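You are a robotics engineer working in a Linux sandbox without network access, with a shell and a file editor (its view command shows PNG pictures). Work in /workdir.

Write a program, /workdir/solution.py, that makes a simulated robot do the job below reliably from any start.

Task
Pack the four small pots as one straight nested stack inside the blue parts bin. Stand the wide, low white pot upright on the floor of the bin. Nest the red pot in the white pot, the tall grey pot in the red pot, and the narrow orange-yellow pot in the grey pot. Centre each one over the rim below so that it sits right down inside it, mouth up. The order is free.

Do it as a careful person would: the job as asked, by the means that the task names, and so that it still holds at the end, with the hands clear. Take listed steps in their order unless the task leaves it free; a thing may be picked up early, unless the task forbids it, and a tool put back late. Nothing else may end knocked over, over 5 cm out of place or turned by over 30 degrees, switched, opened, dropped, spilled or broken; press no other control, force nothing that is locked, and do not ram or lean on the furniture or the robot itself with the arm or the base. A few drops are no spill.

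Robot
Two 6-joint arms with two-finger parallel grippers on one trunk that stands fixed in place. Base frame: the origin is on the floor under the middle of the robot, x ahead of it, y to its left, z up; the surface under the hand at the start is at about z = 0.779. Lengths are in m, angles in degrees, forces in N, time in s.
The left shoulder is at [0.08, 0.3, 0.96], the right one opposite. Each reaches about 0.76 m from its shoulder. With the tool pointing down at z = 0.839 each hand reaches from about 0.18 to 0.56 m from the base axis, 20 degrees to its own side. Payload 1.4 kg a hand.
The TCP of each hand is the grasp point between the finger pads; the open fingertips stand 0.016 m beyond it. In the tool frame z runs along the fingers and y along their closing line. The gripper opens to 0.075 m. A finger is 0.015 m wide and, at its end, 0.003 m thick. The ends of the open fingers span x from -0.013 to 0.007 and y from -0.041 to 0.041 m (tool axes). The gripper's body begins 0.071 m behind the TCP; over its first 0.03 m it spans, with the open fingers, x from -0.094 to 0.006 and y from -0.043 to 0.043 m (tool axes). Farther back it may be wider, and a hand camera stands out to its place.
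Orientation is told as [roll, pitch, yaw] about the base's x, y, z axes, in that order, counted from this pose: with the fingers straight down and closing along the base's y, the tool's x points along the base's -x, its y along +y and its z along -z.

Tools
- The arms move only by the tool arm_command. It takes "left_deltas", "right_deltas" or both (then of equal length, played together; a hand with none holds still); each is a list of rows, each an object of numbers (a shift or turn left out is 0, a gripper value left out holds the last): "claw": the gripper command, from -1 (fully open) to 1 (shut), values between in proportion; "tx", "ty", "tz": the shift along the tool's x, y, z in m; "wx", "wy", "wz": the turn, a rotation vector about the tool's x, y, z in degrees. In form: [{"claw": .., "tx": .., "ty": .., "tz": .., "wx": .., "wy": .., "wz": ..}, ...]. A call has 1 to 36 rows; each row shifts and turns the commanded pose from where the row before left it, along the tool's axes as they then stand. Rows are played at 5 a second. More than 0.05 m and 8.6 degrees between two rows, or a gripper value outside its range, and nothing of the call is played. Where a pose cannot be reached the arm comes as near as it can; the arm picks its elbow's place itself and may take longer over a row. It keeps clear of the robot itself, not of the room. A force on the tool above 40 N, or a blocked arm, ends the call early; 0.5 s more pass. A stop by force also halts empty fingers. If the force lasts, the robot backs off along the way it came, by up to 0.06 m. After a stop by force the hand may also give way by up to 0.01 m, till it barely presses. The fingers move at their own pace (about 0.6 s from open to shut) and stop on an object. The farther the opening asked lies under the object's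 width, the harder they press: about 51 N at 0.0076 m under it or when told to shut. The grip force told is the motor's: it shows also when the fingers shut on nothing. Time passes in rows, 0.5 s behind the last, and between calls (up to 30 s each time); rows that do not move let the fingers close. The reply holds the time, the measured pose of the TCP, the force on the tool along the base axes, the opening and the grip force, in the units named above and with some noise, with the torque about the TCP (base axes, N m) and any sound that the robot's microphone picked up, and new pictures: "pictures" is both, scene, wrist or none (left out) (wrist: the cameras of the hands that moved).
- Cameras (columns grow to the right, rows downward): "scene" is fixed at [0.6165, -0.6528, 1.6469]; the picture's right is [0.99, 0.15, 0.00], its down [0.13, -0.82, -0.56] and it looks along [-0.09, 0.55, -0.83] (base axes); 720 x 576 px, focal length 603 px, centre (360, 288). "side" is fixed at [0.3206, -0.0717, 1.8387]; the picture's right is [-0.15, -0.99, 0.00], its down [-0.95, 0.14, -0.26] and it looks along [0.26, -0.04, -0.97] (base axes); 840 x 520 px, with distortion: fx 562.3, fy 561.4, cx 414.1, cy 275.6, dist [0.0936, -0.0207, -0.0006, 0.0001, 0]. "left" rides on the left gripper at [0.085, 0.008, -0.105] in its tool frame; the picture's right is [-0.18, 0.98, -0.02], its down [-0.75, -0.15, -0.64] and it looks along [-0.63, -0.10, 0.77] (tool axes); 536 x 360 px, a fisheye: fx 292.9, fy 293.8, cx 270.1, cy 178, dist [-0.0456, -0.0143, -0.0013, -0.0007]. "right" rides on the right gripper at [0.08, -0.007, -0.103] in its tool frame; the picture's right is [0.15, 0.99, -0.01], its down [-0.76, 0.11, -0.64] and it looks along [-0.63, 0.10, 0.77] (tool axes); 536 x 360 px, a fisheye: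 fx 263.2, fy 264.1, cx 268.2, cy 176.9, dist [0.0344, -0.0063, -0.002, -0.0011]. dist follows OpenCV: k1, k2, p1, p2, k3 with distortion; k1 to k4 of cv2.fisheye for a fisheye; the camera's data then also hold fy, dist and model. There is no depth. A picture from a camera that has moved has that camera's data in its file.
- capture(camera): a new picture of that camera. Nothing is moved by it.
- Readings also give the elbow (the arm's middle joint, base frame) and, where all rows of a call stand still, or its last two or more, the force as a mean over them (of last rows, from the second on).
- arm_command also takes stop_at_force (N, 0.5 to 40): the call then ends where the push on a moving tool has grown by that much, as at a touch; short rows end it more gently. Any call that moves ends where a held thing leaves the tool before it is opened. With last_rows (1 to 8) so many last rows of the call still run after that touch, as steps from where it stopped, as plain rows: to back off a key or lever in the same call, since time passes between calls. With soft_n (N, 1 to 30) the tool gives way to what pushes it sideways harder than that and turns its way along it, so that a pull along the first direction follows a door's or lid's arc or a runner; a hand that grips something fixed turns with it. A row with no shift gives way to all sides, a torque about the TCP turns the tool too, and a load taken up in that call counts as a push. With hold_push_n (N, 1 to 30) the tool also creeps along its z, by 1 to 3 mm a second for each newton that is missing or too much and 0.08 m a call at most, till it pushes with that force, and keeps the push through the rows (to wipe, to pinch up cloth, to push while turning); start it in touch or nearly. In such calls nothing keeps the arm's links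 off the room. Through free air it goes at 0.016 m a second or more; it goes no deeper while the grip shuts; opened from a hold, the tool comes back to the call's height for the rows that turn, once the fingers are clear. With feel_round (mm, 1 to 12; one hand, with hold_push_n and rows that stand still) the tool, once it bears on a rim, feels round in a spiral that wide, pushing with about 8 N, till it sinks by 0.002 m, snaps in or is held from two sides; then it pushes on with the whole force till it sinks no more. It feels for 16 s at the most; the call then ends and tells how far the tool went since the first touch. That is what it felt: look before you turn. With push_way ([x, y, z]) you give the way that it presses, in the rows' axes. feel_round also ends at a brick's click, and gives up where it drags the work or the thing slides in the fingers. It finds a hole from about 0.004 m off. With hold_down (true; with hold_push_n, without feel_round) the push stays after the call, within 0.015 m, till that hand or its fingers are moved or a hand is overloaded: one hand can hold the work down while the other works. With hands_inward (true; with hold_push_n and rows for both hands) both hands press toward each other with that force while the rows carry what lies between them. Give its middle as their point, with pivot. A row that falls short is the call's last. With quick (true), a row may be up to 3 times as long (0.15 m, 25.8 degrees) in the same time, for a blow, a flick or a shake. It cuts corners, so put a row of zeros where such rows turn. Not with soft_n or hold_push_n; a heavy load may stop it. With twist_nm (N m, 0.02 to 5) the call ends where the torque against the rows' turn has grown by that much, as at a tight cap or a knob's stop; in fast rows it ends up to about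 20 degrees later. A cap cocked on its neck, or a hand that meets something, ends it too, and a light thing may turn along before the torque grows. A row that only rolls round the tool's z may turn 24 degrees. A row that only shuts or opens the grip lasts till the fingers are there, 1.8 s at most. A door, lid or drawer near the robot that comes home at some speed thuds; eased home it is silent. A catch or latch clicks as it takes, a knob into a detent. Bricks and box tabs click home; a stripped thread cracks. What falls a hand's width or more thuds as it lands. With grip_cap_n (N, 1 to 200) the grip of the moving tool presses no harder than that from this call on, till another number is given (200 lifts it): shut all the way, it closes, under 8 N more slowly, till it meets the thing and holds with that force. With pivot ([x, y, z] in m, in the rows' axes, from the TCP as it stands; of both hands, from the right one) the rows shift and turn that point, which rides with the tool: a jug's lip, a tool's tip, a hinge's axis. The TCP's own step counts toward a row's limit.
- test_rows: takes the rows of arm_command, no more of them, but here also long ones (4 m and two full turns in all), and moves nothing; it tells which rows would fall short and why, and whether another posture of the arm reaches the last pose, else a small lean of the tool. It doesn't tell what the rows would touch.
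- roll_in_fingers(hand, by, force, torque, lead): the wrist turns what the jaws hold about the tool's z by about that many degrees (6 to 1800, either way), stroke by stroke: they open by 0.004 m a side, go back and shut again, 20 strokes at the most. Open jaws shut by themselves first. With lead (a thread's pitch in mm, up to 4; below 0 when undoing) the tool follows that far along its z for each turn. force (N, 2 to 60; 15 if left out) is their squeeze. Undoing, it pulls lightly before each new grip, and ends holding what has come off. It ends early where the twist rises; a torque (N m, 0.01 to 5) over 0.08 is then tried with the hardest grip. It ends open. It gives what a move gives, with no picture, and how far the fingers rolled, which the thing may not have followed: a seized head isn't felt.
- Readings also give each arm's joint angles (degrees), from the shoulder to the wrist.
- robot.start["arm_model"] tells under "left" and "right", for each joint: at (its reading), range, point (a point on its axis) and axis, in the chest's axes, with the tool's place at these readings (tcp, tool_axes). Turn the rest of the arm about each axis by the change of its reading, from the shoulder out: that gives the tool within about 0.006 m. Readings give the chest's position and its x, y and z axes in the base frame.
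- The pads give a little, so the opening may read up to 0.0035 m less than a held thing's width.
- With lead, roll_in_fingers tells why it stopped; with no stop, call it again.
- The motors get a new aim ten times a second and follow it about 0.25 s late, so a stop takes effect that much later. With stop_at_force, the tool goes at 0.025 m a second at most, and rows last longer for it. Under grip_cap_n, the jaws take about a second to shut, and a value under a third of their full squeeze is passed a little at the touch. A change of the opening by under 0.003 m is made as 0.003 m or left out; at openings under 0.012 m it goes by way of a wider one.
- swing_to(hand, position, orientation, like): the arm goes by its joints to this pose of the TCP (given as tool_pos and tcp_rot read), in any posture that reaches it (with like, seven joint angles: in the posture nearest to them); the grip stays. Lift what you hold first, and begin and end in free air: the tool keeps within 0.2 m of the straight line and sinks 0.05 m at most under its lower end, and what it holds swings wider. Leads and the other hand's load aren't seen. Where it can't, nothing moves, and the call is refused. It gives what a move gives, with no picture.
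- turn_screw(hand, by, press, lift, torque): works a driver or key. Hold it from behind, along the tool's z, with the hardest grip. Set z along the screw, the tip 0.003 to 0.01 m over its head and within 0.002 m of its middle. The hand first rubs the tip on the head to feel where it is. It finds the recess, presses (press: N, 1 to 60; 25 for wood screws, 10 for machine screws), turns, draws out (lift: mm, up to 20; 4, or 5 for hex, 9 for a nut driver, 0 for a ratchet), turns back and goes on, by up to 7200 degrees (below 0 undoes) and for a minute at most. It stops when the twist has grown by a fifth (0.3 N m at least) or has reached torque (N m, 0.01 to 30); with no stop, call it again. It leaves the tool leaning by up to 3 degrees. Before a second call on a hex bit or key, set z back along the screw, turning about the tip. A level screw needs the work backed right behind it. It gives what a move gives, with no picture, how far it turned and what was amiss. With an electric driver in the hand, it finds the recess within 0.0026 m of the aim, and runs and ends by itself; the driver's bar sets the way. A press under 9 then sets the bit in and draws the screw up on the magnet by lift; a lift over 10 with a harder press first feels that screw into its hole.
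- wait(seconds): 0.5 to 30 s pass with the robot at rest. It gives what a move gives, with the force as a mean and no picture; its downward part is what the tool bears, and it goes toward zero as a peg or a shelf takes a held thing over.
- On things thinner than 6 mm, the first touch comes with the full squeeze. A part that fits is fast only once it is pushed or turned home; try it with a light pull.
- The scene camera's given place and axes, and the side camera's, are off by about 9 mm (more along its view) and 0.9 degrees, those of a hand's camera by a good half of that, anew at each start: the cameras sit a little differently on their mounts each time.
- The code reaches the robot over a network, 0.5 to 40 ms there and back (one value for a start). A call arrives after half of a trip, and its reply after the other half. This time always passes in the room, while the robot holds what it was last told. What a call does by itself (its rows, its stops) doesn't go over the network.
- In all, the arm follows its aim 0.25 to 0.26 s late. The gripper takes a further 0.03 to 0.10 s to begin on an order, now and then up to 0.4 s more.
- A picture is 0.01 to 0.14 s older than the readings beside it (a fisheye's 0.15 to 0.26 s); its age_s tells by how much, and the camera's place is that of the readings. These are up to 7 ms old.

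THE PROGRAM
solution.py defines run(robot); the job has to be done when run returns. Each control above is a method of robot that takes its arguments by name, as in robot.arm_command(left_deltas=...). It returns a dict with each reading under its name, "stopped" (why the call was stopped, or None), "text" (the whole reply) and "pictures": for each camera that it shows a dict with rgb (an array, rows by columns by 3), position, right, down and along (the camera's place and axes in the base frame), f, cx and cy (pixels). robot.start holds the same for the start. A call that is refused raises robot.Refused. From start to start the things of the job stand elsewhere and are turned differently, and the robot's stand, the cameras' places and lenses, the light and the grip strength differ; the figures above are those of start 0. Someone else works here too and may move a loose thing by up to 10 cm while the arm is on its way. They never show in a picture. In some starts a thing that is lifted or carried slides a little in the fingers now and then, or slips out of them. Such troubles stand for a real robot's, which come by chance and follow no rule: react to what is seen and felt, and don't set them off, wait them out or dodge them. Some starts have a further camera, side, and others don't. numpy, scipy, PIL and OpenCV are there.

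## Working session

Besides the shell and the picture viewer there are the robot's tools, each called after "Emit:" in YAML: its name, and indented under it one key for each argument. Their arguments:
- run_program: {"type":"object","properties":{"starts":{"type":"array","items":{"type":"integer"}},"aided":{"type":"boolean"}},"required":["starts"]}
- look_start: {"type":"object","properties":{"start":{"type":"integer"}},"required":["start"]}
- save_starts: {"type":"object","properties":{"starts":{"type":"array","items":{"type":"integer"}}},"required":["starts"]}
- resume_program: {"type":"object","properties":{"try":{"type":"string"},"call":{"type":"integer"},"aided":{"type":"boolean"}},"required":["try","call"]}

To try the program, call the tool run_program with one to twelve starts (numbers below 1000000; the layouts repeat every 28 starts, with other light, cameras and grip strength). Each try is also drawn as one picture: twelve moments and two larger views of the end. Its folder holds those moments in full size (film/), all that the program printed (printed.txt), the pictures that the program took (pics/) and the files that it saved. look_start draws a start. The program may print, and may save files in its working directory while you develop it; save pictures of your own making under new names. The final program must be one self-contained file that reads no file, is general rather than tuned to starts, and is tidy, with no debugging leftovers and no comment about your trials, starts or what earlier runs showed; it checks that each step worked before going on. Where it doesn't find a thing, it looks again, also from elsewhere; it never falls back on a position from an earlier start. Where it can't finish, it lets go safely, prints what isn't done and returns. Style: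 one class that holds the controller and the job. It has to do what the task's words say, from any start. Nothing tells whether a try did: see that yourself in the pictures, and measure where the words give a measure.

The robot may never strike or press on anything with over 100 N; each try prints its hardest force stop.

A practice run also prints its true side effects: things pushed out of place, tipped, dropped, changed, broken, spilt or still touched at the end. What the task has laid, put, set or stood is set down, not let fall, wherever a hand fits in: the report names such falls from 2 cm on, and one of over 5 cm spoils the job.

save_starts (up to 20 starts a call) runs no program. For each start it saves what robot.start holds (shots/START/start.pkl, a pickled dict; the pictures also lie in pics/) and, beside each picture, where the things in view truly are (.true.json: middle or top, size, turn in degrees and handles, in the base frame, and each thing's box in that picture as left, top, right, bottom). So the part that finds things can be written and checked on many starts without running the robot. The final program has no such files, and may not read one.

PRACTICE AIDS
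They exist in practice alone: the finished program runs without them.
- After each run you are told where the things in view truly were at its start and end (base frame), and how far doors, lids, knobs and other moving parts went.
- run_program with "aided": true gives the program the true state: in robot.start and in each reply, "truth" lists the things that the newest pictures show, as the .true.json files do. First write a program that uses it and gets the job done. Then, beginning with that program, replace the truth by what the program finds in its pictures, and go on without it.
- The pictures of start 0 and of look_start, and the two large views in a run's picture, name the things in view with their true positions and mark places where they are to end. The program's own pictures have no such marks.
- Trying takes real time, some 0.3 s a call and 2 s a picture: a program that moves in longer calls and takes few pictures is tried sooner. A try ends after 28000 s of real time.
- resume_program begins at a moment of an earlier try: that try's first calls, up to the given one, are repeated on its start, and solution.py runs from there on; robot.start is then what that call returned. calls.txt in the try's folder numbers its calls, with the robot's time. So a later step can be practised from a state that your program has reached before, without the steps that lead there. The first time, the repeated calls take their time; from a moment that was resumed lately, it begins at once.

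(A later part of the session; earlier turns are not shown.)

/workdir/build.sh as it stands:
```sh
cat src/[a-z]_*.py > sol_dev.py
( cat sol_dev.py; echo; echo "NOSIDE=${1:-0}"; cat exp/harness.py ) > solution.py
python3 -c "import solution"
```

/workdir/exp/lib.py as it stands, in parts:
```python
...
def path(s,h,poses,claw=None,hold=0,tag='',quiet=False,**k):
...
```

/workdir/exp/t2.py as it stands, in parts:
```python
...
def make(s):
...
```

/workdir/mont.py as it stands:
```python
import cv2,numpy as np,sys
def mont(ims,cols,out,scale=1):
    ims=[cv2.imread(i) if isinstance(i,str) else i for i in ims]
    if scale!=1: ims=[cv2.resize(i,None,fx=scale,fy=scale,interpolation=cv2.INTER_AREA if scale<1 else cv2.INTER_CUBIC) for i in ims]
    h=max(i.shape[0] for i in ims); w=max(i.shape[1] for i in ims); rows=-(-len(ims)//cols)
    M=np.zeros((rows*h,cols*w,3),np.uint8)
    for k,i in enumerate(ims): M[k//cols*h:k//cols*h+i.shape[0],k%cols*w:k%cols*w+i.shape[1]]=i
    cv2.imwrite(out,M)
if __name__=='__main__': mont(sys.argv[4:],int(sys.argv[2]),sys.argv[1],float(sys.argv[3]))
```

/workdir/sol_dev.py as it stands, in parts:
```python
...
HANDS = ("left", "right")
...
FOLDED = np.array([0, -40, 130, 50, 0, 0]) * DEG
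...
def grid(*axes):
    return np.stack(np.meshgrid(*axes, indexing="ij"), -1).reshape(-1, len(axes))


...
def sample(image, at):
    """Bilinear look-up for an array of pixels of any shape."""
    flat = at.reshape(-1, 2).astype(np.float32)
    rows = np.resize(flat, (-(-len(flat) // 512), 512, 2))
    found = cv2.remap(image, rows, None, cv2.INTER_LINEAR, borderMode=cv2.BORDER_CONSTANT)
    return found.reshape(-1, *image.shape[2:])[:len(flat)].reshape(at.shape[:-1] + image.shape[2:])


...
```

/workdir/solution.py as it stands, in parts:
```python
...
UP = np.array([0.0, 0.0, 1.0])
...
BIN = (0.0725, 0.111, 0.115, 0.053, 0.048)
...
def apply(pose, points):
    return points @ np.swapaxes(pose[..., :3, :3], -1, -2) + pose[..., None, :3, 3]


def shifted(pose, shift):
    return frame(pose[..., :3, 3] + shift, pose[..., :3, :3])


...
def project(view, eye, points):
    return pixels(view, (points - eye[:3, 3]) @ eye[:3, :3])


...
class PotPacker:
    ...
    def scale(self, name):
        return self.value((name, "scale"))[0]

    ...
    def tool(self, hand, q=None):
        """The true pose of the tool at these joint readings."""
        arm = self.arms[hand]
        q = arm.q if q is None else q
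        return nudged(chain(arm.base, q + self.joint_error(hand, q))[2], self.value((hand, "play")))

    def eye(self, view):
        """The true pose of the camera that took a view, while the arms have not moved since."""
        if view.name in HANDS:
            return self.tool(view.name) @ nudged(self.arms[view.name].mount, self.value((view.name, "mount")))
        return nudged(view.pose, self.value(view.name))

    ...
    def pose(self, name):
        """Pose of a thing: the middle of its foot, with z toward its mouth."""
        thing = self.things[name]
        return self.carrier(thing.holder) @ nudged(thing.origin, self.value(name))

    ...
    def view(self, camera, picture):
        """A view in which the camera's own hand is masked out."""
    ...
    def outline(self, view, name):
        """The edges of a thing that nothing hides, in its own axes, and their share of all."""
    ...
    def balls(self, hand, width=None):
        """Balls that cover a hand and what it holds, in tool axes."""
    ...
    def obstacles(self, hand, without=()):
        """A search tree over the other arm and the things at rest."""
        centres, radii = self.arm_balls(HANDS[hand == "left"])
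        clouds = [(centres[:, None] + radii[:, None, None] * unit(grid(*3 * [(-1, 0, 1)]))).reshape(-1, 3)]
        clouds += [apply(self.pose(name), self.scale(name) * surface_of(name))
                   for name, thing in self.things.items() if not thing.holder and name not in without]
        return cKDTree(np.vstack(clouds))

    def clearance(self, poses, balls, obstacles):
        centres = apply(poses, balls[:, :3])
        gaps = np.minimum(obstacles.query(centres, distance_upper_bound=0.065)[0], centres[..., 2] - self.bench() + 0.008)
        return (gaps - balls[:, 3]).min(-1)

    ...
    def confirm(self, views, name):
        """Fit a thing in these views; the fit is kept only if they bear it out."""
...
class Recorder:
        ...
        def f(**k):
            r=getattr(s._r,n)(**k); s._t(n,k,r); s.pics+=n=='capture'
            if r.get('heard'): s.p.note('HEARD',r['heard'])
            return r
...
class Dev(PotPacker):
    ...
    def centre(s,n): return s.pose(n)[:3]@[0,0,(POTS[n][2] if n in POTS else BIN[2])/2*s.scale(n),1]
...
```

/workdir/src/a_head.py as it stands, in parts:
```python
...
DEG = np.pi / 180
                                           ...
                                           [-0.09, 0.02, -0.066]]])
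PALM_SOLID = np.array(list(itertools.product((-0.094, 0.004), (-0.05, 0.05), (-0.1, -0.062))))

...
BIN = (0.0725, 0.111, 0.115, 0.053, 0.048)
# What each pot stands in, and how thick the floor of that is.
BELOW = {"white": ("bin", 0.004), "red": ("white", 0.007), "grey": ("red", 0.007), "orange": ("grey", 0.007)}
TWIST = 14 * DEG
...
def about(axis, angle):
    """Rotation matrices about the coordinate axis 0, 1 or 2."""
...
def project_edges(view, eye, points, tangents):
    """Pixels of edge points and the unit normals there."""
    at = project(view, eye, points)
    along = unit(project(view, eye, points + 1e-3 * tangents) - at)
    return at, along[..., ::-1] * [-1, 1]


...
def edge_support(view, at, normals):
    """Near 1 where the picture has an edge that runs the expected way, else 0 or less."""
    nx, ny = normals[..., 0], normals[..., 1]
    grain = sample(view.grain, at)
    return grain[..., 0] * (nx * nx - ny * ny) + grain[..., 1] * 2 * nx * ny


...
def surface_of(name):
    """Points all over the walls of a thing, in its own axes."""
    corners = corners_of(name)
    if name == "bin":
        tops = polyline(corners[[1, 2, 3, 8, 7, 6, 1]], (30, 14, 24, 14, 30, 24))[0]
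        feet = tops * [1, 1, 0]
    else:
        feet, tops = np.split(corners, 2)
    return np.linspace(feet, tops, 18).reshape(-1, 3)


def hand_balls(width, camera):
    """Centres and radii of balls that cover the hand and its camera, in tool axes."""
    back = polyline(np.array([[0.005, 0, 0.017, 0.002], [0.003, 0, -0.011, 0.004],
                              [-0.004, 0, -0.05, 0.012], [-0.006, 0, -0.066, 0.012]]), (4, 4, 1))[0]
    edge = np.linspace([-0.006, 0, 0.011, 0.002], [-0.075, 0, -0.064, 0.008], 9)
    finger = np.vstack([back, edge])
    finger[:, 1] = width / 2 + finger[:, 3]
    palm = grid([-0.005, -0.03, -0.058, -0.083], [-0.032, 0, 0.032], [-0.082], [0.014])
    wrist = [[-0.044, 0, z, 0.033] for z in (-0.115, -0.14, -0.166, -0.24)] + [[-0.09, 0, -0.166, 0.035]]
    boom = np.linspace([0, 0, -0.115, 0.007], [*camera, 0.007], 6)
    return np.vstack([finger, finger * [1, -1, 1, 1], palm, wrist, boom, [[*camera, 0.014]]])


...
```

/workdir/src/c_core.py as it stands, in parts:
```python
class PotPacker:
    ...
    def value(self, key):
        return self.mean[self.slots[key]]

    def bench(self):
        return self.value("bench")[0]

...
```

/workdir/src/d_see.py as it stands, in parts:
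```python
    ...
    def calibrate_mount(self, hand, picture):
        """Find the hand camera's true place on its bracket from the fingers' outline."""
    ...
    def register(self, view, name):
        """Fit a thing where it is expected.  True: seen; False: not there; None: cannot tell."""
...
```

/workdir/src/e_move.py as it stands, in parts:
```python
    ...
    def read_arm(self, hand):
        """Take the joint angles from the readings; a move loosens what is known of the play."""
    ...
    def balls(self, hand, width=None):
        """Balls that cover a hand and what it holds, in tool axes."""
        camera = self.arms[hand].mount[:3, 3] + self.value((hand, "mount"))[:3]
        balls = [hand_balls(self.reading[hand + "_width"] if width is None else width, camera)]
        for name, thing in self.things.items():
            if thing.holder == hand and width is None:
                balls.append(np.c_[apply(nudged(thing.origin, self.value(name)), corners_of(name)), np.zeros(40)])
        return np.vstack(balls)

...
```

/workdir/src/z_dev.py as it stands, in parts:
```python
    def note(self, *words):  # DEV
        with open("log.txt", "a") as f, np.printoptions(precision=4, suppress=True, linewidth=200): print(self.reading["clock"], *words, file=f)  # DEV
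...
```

View /workdir/runs/010_start8/film.png

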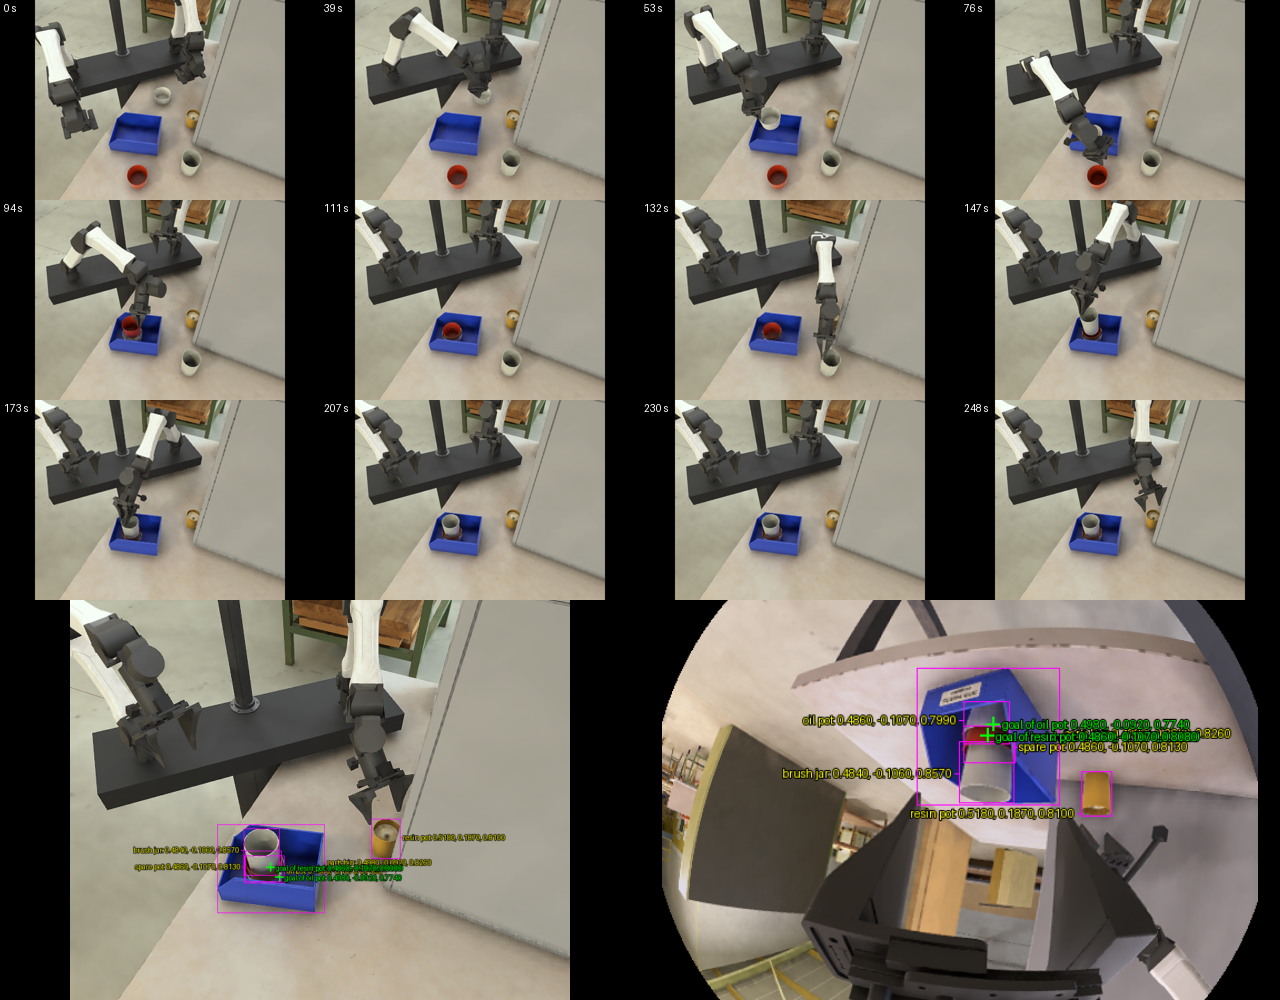

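```bash
cd /workdir && python3 mont.py v/a.png 2 1 runs/010_start8/pics/{165_left,166_scene,167_side,163_right}.png
```

```text
(no output)
```

View /workdir/v/a.png

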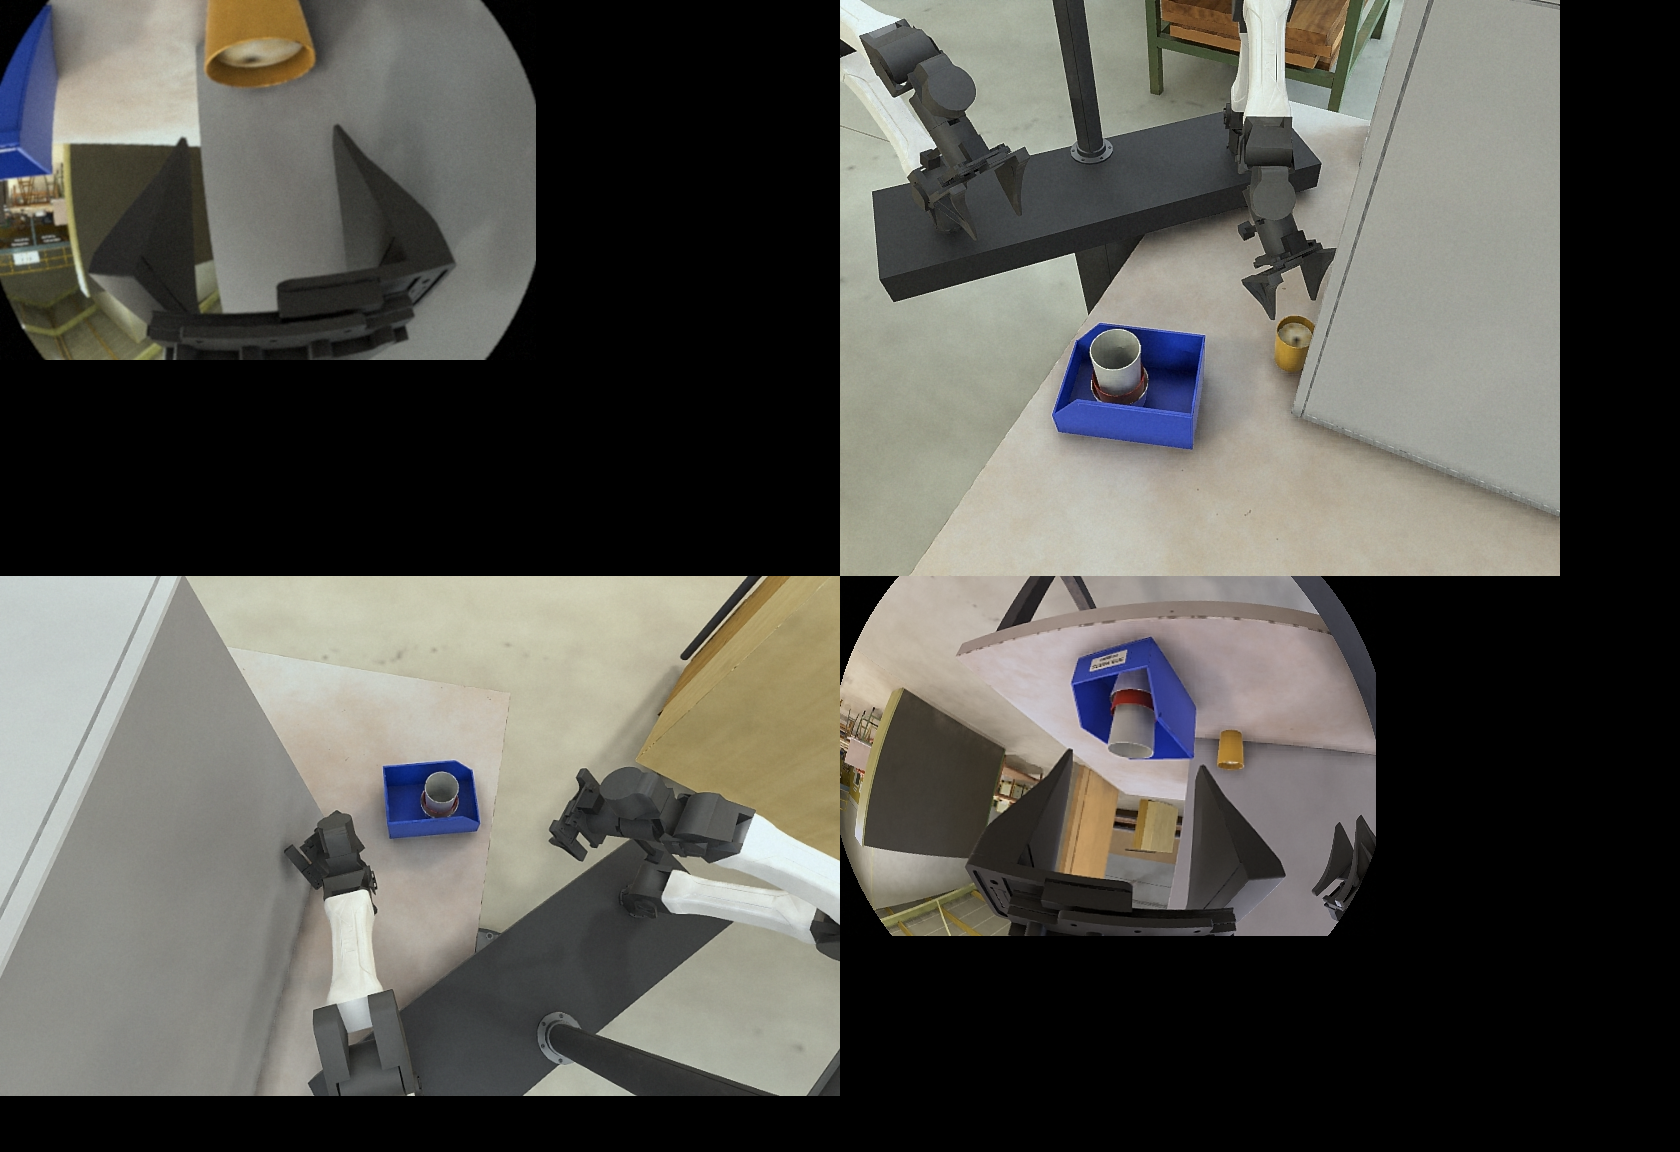

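```bash
cd /workdir
cat > exp/rp.py <<'EOF'
"""replay helper: p,views,T = load(run, look_index)"""
import sys,pickle,glob,copy,functools; sys.path[:0]=['.','exp']
from solution import *
np.set_printoptions(precision=3,suppress=True,linewidth=220)
@functools.lru_cache(4)
def data(run):
    log,snaps=pickle.load(open(f'runs/{run}/log.pkl','rb'))
    files=[f for f in sorted(glob.glob(f'runs/{run}/pics/*.png'),key=lambda f:int(f.split('/')[-1].split('_')[0])) if '/000_' not in f]
    caps=[i for i,l in enumerate(log) if l[0]=='capture']
    return log,snaps,dict(zip(caps,files))
def load(run,k,quiet=False):
    log,snaps,files=data(run); i,cams,d,reading,T=snaps[k]
    p=Dev.__new__(Dev); p.__dict__.update(copy.deepcopy(d)); p.reading=dict(reading); p.robot=SimpleNamespace(T=T)
    p.note=(lambda *w:None) if quiet else (lambda *w:print('   ',*w))
    pics=[dict(log[i+j][2]['pictures'][c],rgb=cv2.imread(files[i+j])[...,::-1]) for j,c in enumerate(cams)]
    return p,[p.view(c,x) for c,x in zip(cams,pics)],T
def draw(p,views,names,out='v/a.png',zoom=3,half=70):
    tiles=[]
    for v in views:
        im=cv2.resize(v.image[...,::-1].astype(np.uint8),None,fx=zoom,fy=zoom,interpolation=cv2.INTER_CUBIC)
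        for n,col in zip(names,[(0,255,0),(255,0,255),(0,255,255),(255,255,0),(0,0,255)]):
            e=p.outline(v,n)
            for a in project(v,p.eye(v),apply(p.pose(n),p.scale(n)*e.points)): cv2.circle(im,tuple(np.round((a+.5)*zoom-.5).astype(int).tolist()),1,col,-1)
        c=np.clip(project(v,p.eye(v),p.centre(names[0])),half,np.array(v.image.shape[1::-1])-half).astype(int)*zoom; h=half*zoom
        tiles.append(im[c[1]-h:c[1]+h,c[0]-h:c[0]+h])
    cv2.imwrite(out,np.hstack(tiles))
EOF
export OMP_NUM_THREADS=1; python3 - <<'EOF'
import sys; sys.path[:0]=['exp']
from rp import *
p,views,T=load('010_start18',4)
p.confirm(views,'bin'); p.confirm(views,'white')
print(T['bin'],p.scale('bin'))
t=p.tool('right'); b=p.balls('right',0.002); L=np.linalg.inv(p.pose('bin'))
print(apply(L@t,b[-8:,:3]), np.array(BIN)*p.scale('bin'))
for dz in np.arange(0,.13,.01): print(dz.round(2),p.clearance(shifted(t,-dz*UP),b,p.obstacles('right')).round(4))
EOF
```

```text
    fit right bin 0.71 93 0.34
    fit scene bin 0.98 98 0.71
    fit side bin 0.95 87 0.72
      chk bin ri+ sc+ si+ err [ 3.6 -0.2 -2.1] tilt 0.0/0
    fit right white 0.74 125 0.79
    fit scene white 0.74 70 0.89
    fit side white 0.94 52 0.84
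      chk white ri+ sc+ si+ err [ 6.9 -1.2 -0.1] tilt 0.5/3
{'name': 'parts bin', 'centre': [0.467, -0.298, 0.833], 'size': [0.145, 0.222, 0.116], 'yaw': 87.0, 'tilt': 0, 'foot_top_z': [0.775, 0.891]} 0.9967004633264881
[[ 0.015  0.04   0.353]
 [-0.005  0.048  0.252]
 [-0.012  0.055  0.238]
 [-0.019  0.061  0.224]
 [-0.026  0.068  0.21 ]
 [-0.033  0.074  0.196]
 [-0.04   0.081  0.182]
 [-0.04   0.081  0.182]] [0.072 0.111 0.115 0.053 0.048]
0.0 0.0584
0.01 0.0501
0.02 0.0424
0.03 0.0343
0.04 0.0269
0.05 0.0209
0.06 0.017
0.07 0.0161
0.08 0.0161
0.09 0.0161
0.1 0.0161
0.11 0.0161
0.12 0.0161
```

```bash
cd /workdir && export OMP_NUM_THREADS=1; python3 - <<'EOF'
import sys; sys.path[:0]=['exp']
from rp import *
tiles=[]
for run,k,cam,h in (('010_start0',4,'scene','right'),('010_start0',12,'scene','right'),('010_start0',20,'left','right'),('010_start0',29,'left','right'),('010_start8',20,'right','left'),('010_start8',25,'scene','left')):
    p,views,T=load(run,k,True); p.confirm(views,'bin'); v=[v for v in views if v.name==cam][0]; zoom=4; half=75
    im=cv2.resize((255*(v.image[...,::-1]/255)**.6).astype(np.uint8),None,fx=zoom,fy=zoom,interpolation=cv2.INTER_CUBIC)
    b=p.balls(h,p.reading[h+'_width']); c=apply(p.tool(h),b[:,:3]); e=p.eye(v); at=project(v,e,c)
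    for a,r,x in zip(at,b[:,3],c): cv2.circle(im,tuple(np.round((a+.5)*zoom-.5).astype(int).tolist()),int(r*v.focal[0]*zoom/np.linalg.norm(x-e[:3,3])),(0,255,0),1)
    c=np.clip((at[-1]+at[50])/2,half,np.array(v.image.shape[1::-1])-half).astype(int)*zoom; hh=half*zoom
    tiles.append(im[c[1]-hh:c[1]+hh,c[0]-hh:c[0]+hh]); print(p.value((h,'mount')))
cv2.imwrite('v/a.png',np.vstack([np.hstack(tiles[:3]),np.hstack(tiles[3:])]))
EOF
```

```text
[-0.003 -0.006 -0.001  0.002  0.008  0.004]
[-0.003 -0.007 -0.001  0.001  0.008  0.003]
[-0.003 -0.007 -0.001  0.001  0.008  0.003]
[-0.003 -0.006 -0.001  0.002  0.008  0.004]
[-0.004 -0.003  0.004 -0.008 -0.001 -0.   ]
[-0.004 -0.003  0.004 -0.008 -0.001 -0.   ]
```

View /workdir/v/a.png

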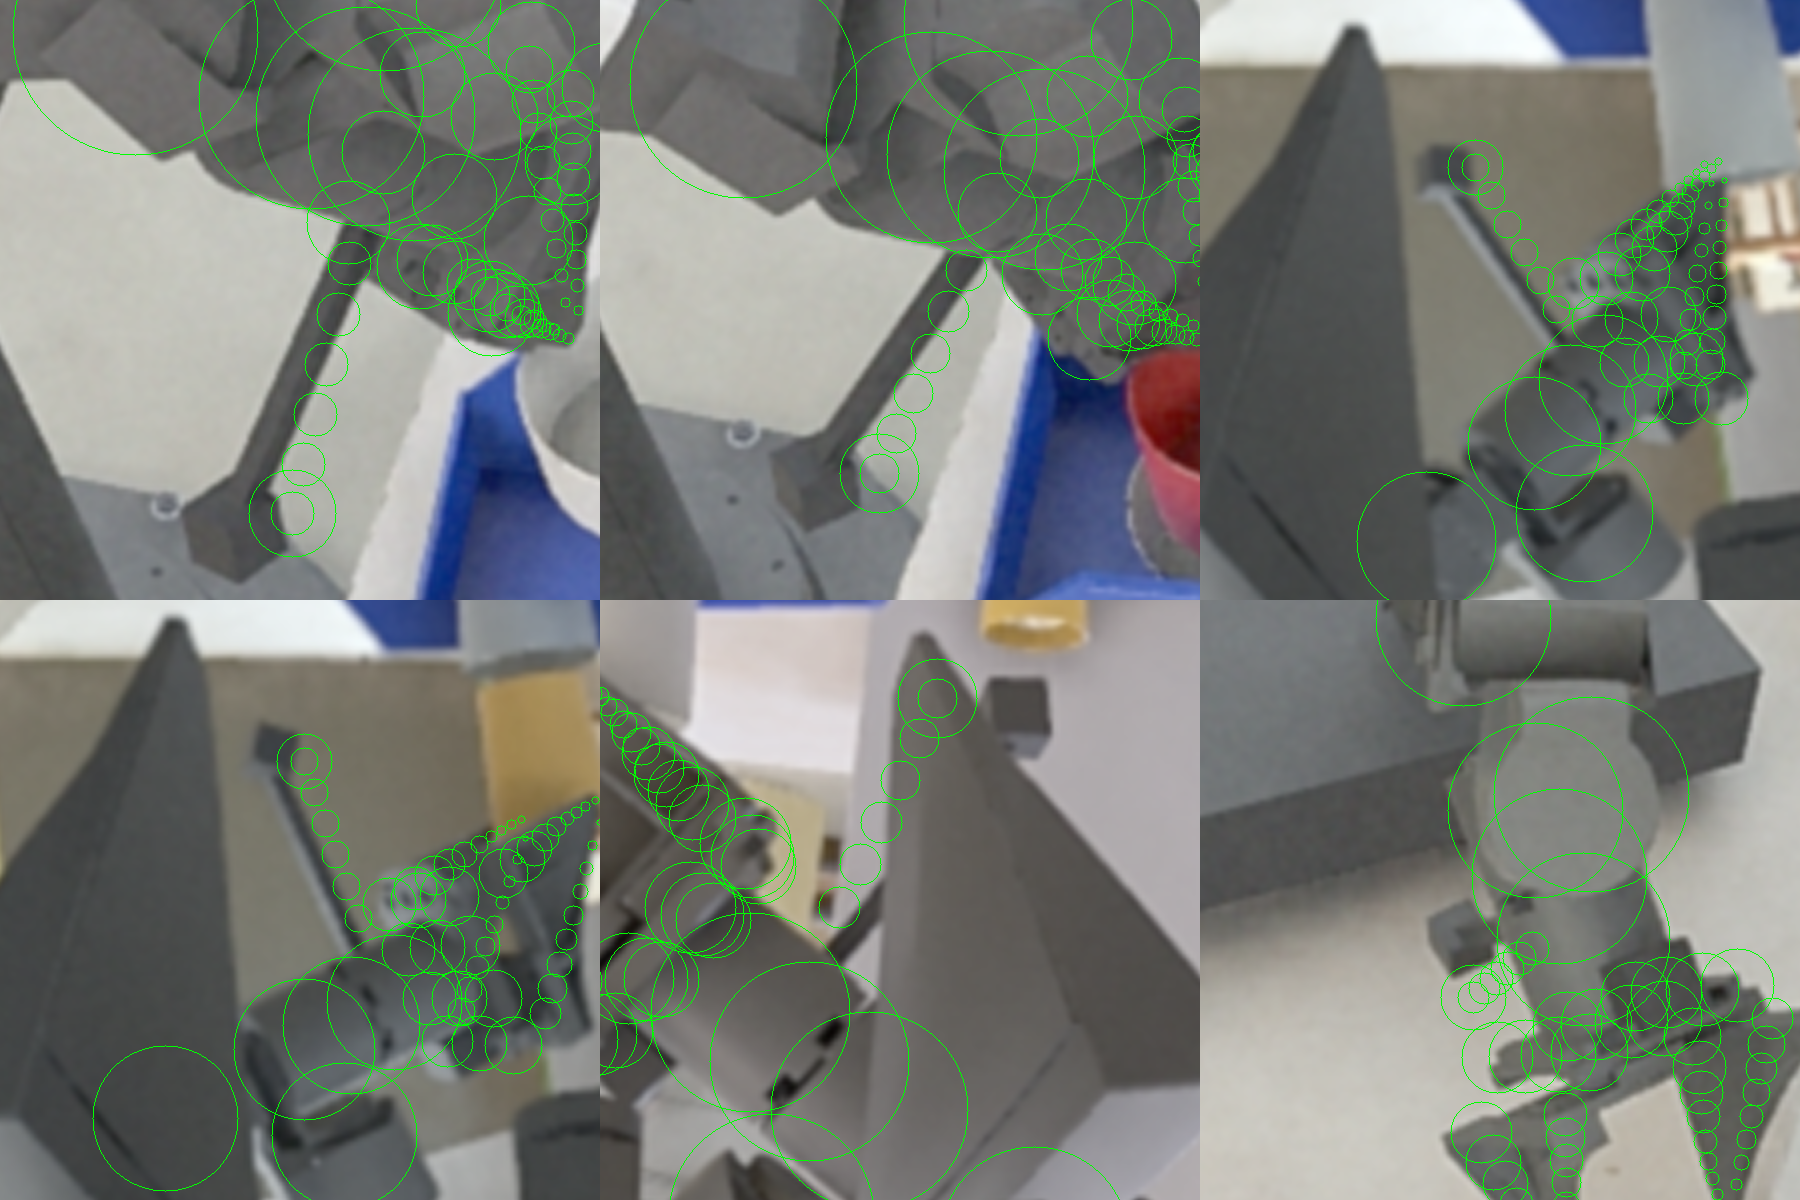

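```bash
cd /workdir && export OMP_NUM_THREADS=1; python3 - <<'EOF'
import sys; sys.path[:0]=['exp']
from rp import *
for run in ('010_start0','010_start8','010_start18'):
  log,snaps,files=data(run)
  G=grid(np.arange(.06,.13,.002),np.arange(-.04,.04,.002),np.arange(-.16,-.08,.002)); acc={h:[] for h in HANDS}
  for k in range(2,len(snaps)):
    p,views,T=load(run,k,True)
    if 'bin' not in p.things: continue
    p.confirm(views,'bin')
    for h in HANDS:
      if np.abs(p.arms[h].q-FOLDED)[1:].max()<.3: continue
      for v in views:
        if v.name==h: continue
        at=project(v,p.eye(v),apply(p.tool(h),G)); im=sample(v.image,at)
        acc[h].append(((im.max(1)>115)|(im.max(1)-im.min(1)>35))*sample(v.valid,at))
  for h in HANDS:
    if len(acc[h])<8: continue
    a=np.sum(acc[h],0).reshape(35,40,40); d=ndimage.distance_transform_edt(np.pad(a<1.5,1))[1:-1,1:-1,1:-1].ravel()
    c=G[d>d.max()-.7].mean(0); m=p.arms[h].mount; t=m[:3,3]+p.value((h,'mount'))[:3]
    print(run,h,len(acc[h]),'cube',c,'r',d.max()*2,'rep',m[:3,3],'true',t,'in cam axes rep',(c-m[:3,3])@m[:3,:3],'true',(c-t)@m[:3,:3])
EOF
```

```text
010_start0 right 57 cube [ 0.094 -0.001 -0.121] r 0.0 rep [ 0.082 -0.008 -0.102] true [ 0.078 -0.014 -0.103] in cam axes rep [ 0.009  0.003 -0.022] true [ 0.016  0.001 -0.023]
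010_start8 left 30 cube [ 0.094 -0.001 -0.121] r 0.0 rep [ 0.079  0.005 -0.101] true [ 0.075  0.002 -0.097] in cam axes rep [-0.006  0.002 -0.025] true [-0.003  0.002 -0.03 ]
010_start8 right 24 cube [ 0.085 -0.007 -0.122] r 10.0 rep [ 0.085 -0.012 -0.101] true [ 0.084 -0.014 -0.108] in cam axes rep [ 0.003  0.011 -0.018] true [ 0.006  0.007 -0.012]
010_start18 right 62 cube [ 0.087 -0.007 -0.122] r 6.6332495807108 rep [ 0.085 -0.006 -0.101] true [ 0.084 -0.004 -0.106] in cam axes rep [-0.002  0.011 -0.018] true [-0.004  0.006 -0.015]
```

```bash
cd /workdir && export OMP_NUM_THREADS=1; python3 - <<'EOF'
import sys; sys.path[:0]=['exp']
from rp import *
tiles=[]
for run,k,cam,h in (('010_start0',4,'scene','right'),('010_start0',12,'scene','right'),('010_start0',20,'left','right'),('010_start0',29,'left','right'),('010_start8',20,'right','left'),('010_start8',25,'scene','left'),('010_start8',19,'scene','left'),('010_start8',4,'scene','right'),('010_start18',4,'scene','right'),('010_start18',4,'left','right'),('010_start18',1,'scene','right'),('010_start8',4,'left','right')):
    p,views,T=load(run,k,True); p.confirm(views,'bin'); v=([v for v in views if v.name==cam]+views[-1:])[0]; zoom=5; half=40
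    im=cv2.resize((255*(v.image[...,::-1]/255)**.6).astype(np.uint8),None,fx=zoom,fy=zoom,interpolation=cv2.INTER_CUBIC)
    cb=[.091,.009*(1 if h=='left' else -1),-.12]
    b=np.vstack([np.linspace([0,0,-.115,.007],[*cb,.007],6),[[*cb,.019]]]); c=apply(p.tool(h),b[:,:3]); e=p.eye(v); at=project(v,e,c)
    for a,r,x in zip(at,b[:,3],c): cv2.circle(im,tuple(np.round((a+.5)*zoom-.5).astype(int).tolist()),int(r*v.focal[0]*zoom/np.linalg.norm(x-e[:3,3])),(0,255,0),1)
    c=np.clip(at[-1],half,np.array(v.image.shape[1::-1])-half).astype(int)*zoom; hh=half*zoom
    tiles.append(im[c[1]-hh:c[1]+hh,c[0]-hh:c[0]+hh])
cv2.imwrite('v/a.png',np.vstack([np.hstack(tiles[i:i+4]) for i in (0,4,8)]))
EOF
```

```text
(no output)
```

View /workdir/v/a.png

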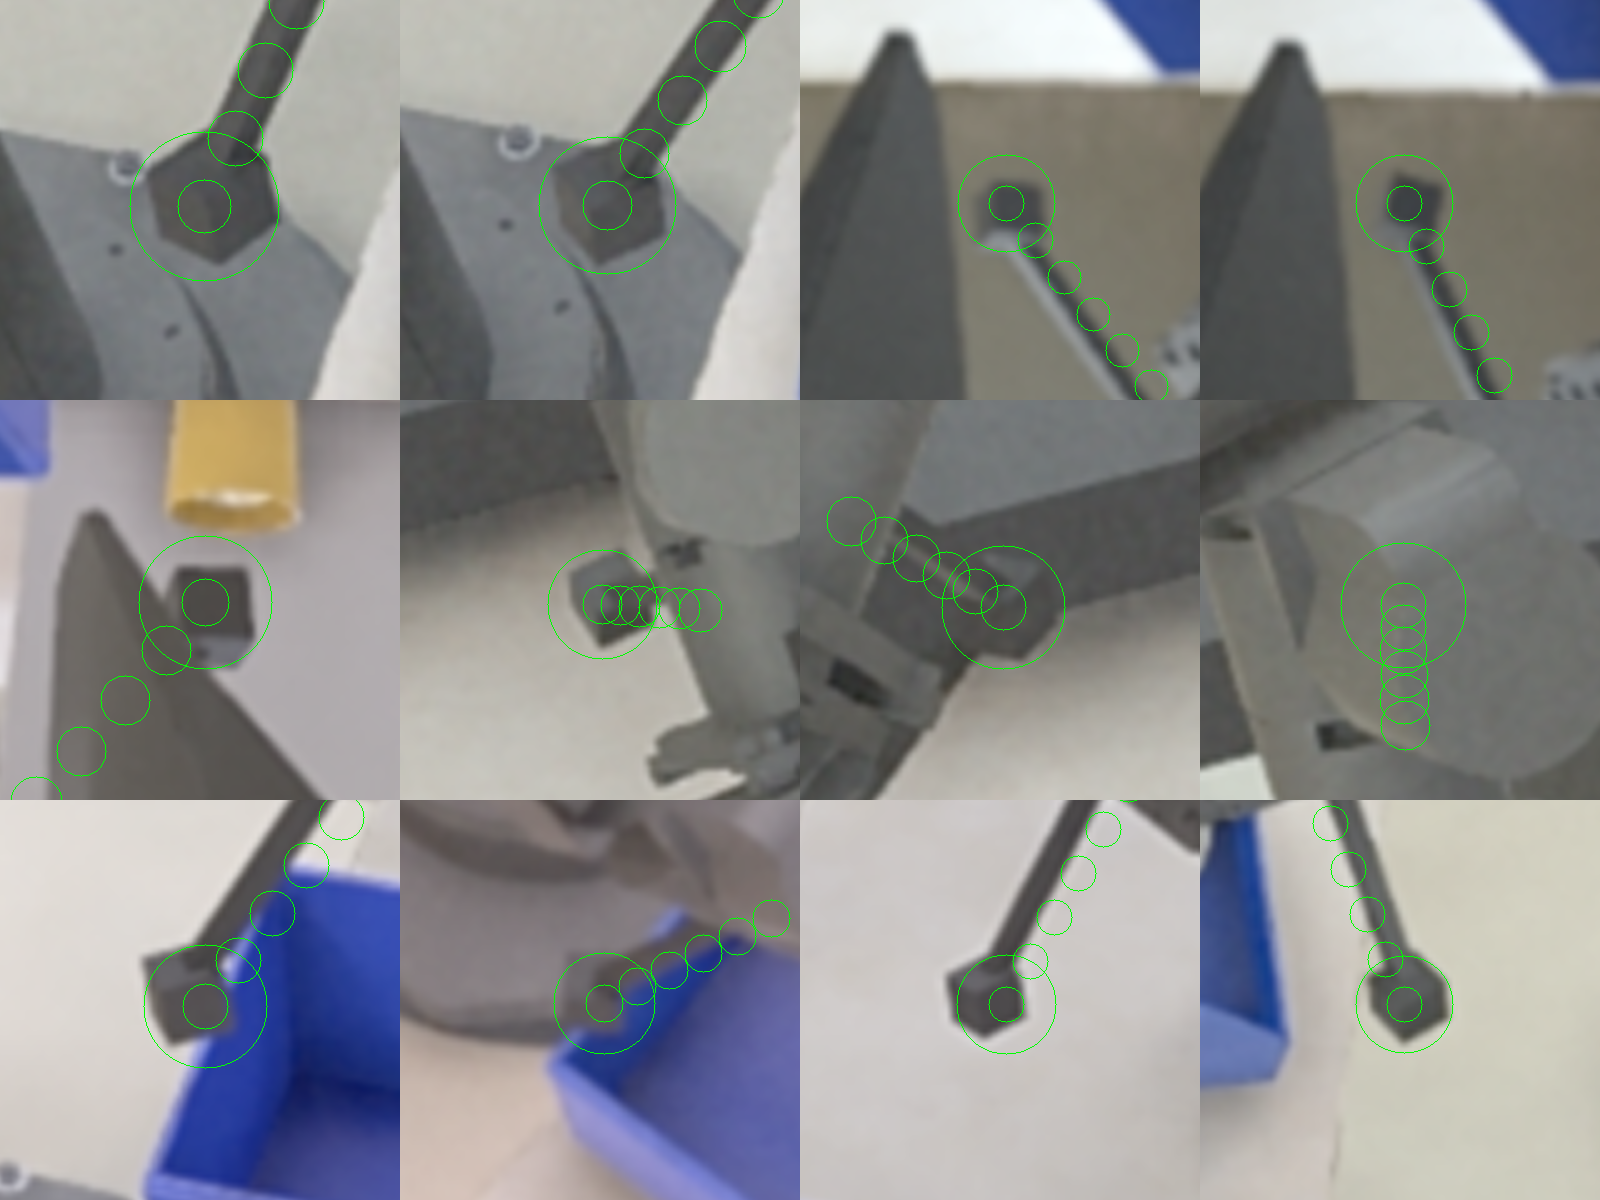

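```bash
cd /workdir && export OMP_NUM_THREADS=1; python3 - <<'EOF'
s=open('src/a_head.py').read()
s=s.replace('''PALM_SOLID = np''','''# The middle of each hand camera's housing, in tool axes.
HOUSING = {"left": (0.091, 0.009, -0.12), "right": (0.091, -0.009, -0.12)}
PALM_SOLID = np''',1)
s=s.replace('''def hand_balls(width, camera):''','''def hand_balls(hand, width):''')
s=s.replace('''[*camera, 0.007], 6)''','''[*HOUSING[hand], 0.007], 6)''').replace("[[*camera, 0.014]]","[[*HOUSING[hand], 0.017]]")
s=s.replace('''        feet = tops * [1, 1, 0]
''','''        tops = np.vstack([tops, tops * [0.925, 0.95, 1]])
        feet = tops * [1, 1, 0]
''')
s=s.replace('''BELOW = {"white": ("bin", 0.004), "red": ("white", 0.007), "grey": ("red", 0.007), "orange": ("grey", 0.007)}''','''BELOW = {"white": ("bin", 0.004), "red": ("white", 0.004), "grey": ("red", 0.0235), "orange": ("grey", 0.02)}''')
s=s.replace("# What each pot stands in, and how thick the floor of that is.","# What each pot stands in, and how high over the foot of that its floor or taper stops it.")
open('src/a_head.py','w').write(s)
s=open('src/e_move.py').read()
s=s.replace('''        camera = self.arms[hand].mount[:3, 3] + self.value((hand, "mount"))[:3]
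        balls = [hand_balls(self.reading[hand + "_width"] if width is None else width, camera)]''','''        balls = [hand_balls(hand, self.reading[hand + "_width"] if width is None else width)]''')
open('src/e_move.py','w').write(s)
s=open('src/d_see.py').read()
s=s.rstrip('\n')+'''

    def find_wall(self, views):
        """The line along which the bench ends behind the things: its normal and its offset."""
        ground = np.vstack(self.footprints)
        middle = np.r_[ground[:, :2].mean(0), self.bench()]
        ground = np.vstack([ground, *(arm.base for arm in self.arms.values())]) - middle
        gaps, best = np.arange(-0.009, 0.2, 0.003), (-1.0, None)
        for out, along, _ in np.swapaxes(about(2, np.arange(-80, 81) * DEG), 1, 2):
            feet = middle + np.outer((ground @ out).max() + gaps, out)
            points = feet[:, None] + np.outer(np.linspace(-0.4, 0.4, 60), along)
            total = 0
            for view in views:
                at, normals = project_edges(view, self.eye(view), points, along)
                merit = (edge_support(view, at, normals) * sample(view.valid, at)).mean(1)
                total = total + np.sqrt(np.maximum(merit, 0) + 0.04)
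            if total.max() > best[0]:
                best = (total.max(), np.r_[out, -feet[total.argmax()] @ out])
        self.note("wall", best[0], np.arctan2(best[1][1], best[1][0]) / DEG, best[1][3], "gap", -((ground + middle) @ best[1][:3] + best[1][3]).max())  # DEV
        return best[1]

'''
open('src/d_see.py','w').write(s)
EOF
sh build.sh; cat > exp/t3.py <<'EOF'
import sys; sys.path[:0]=['exp','.']
from t2 import *
tiles=[]
for s in sys.argv[1:]:
    st=pickle.load(open(f'shots/{s}/start.pkl','rb')); p=make(s)
    for h in HANDS: p.arms[h].q=None; p.read_arm(h); p.calibrate_mount(h,st['pictures'][h])
    views=[p.view(c,st['pictures'][c]) for c in ('side','scene','left','right')]; n=p.note; p.note=lambda *w:0
    for k in p.things:
        for v in views: p.register(v,k)
    p.note=lambda *w:print(s,*np.round([x for x in w if not isinstance(x,str)],3),end=' | '); t=time.time(); w=p.find_wall(views); w2=p.find_wall(views[1:]); print(time.time()-t)
    v=views[0]; im=v.image[...,::-1].astype(np.uint8).copy()
    for x,col,o in ((w,(0,255,0),0),(w2,(0,0,255),.015)):
        pts=-x[3]*x[:3]+p.bench()*UP+np.outer(np.arange(-1,1,.03)+o,np.cross(UP,x[:3]))
        for a in project(v,p.eye(v),pts): cv2.circle(im,tuple(a.round().astype(int).tolist()),3,col,-1)
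    tiles.append(cv2.resize(im,None,fx=.5,fy=.5,interpolation=cv2.INTER_AREA))
cv2.imwrite('v/a.png',np.vstack([np.hstack(tiles[i:i+4]) for i in range(0,len(tiles),4)]))
EOF
python3 exp/t3.py $(seq 0 27)
```

```text
0 2.032 -4.0 -0.802 0.009 | 0 1.416 -4.0 -0.802 0.009 | 0.7966132164001465
1 2.451 -1.0 -0.853 0.051 | 1 1.627 -1.0 -0.853 0.051 | 0.7524642944335938
2 2.866 -46.0 -0.372 0.081 | 2 2.162 -46.0 -0.372 0.081 | 0.7141914367675781
3 1.982 -80.0 -0.348 0.042 | 3 1.47 -80.0 -0.348 0.042 | 0.7100169658660889
4 2.236 3.0 -0.881 0.021 | 4 1.485 5.0 -0.856 -0.009 | 0.706261396408081
5 2.144 -1.0 -0.808 0.075 | 5 1.411 4.0 -0.845 0.123 | 0.7281215190887451
6 2.534 -46.0 -0.426 0.012 | 6 1.742 -46.0 -0.426 0.012 | 0.7064363956451416
7 1.974 45.0 -0.855 0.03 | 7 1.17 45.0 -0.852 0.027 | 0.7483415603637695
8 1.758 -45.0 -0.786 0.162 | 8 1.227 -23.0 -0.745 0.021 | 0.7722136974334717
9 2.17 -48.0 -0.91 -0.003 | 9 1.567 -48.0 -0.913 0.0 | 0.7668836116790771
10 2.825 6.0 -0.724 -0.009 | 10 2.01 -3.0 -0.745 -0.003 | 0.6941318511962891
11 2.09 5.0 -0.801 0.027 | 11 1.386 -8.0 -0.843 0.036 | 0.729874849319458
12 2.385 -38.0 -0.871 0.033 | 12 1.61 -44.0 -0.848 0.003 | 0.7495381832122803
13 1.855 9.0 -0.814 0.024 | 13 1.368 8.0 -0.821 0.03 | 0.7563202381134033
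14 1.825 -42.0 -0.733 0.057 | 14 1.157 -42.0 -0.73 0.054 | 0.7091381549835205
15 1.893 5.0 -0.87 0.018 | 15 1.244 6.0 -0.867 0.015 | 0.7168359756469727
16 1.876 -6.0 -0.848 0.024 | 16 1.32 -6.0 -0.845 0.021 | 0.7295958995819092
17 1.576 4.0 -0.648 -0.003 | 17 1.124 -79.0 -0.695 0.096 | 0.7646510601043701
18 2.017 -5.0 -0.77 0.024 | 18 1.295 -5.0 -0.77 0.024 | 0.7658312320709229
19 1.72 16.0 -0.743 0.009 | 19 1.348 17.0 -0.742 0.012 | 0.734586238861084
20 1.928 5.0 -0.866 0.018 | 20 1.347 -8.0 -0.917 0.069 | 0.7677605152130127
21 1.929 -2.0 -0.827 0.012 | 21 1.31 1.0 -0.952 0.126 | 0.7176799774169922
22 2.104 38.0 -0.886 0.006 | 22 1.449 38.0 -0.886 0.006 | 0.760148286819458
23 2.019 -39.0 -0.884 0.051 | 23 1.646 -44.0 -0.91 0.084 | 0.7626430988311768
24 2.179 -2.0 -0.871 0.03 | 24 1.438 -5.0 -0.86 0.03 | 0.8108303546905518
25 2.012 55.0 -0.87 0.012 | 25 1.523 55.0 -0.87 0.012 | 0.7481112480163574
26 2.108 -3.0 -0.851 0.033 | 26 1.437 -2.0 -0.847 0.033 | 0.8024814128875732
27 1.986 7.0 -0.876 0.006 | 27 1.41 -16.0 -0.888 0.066 | 0.7819526195526123
```

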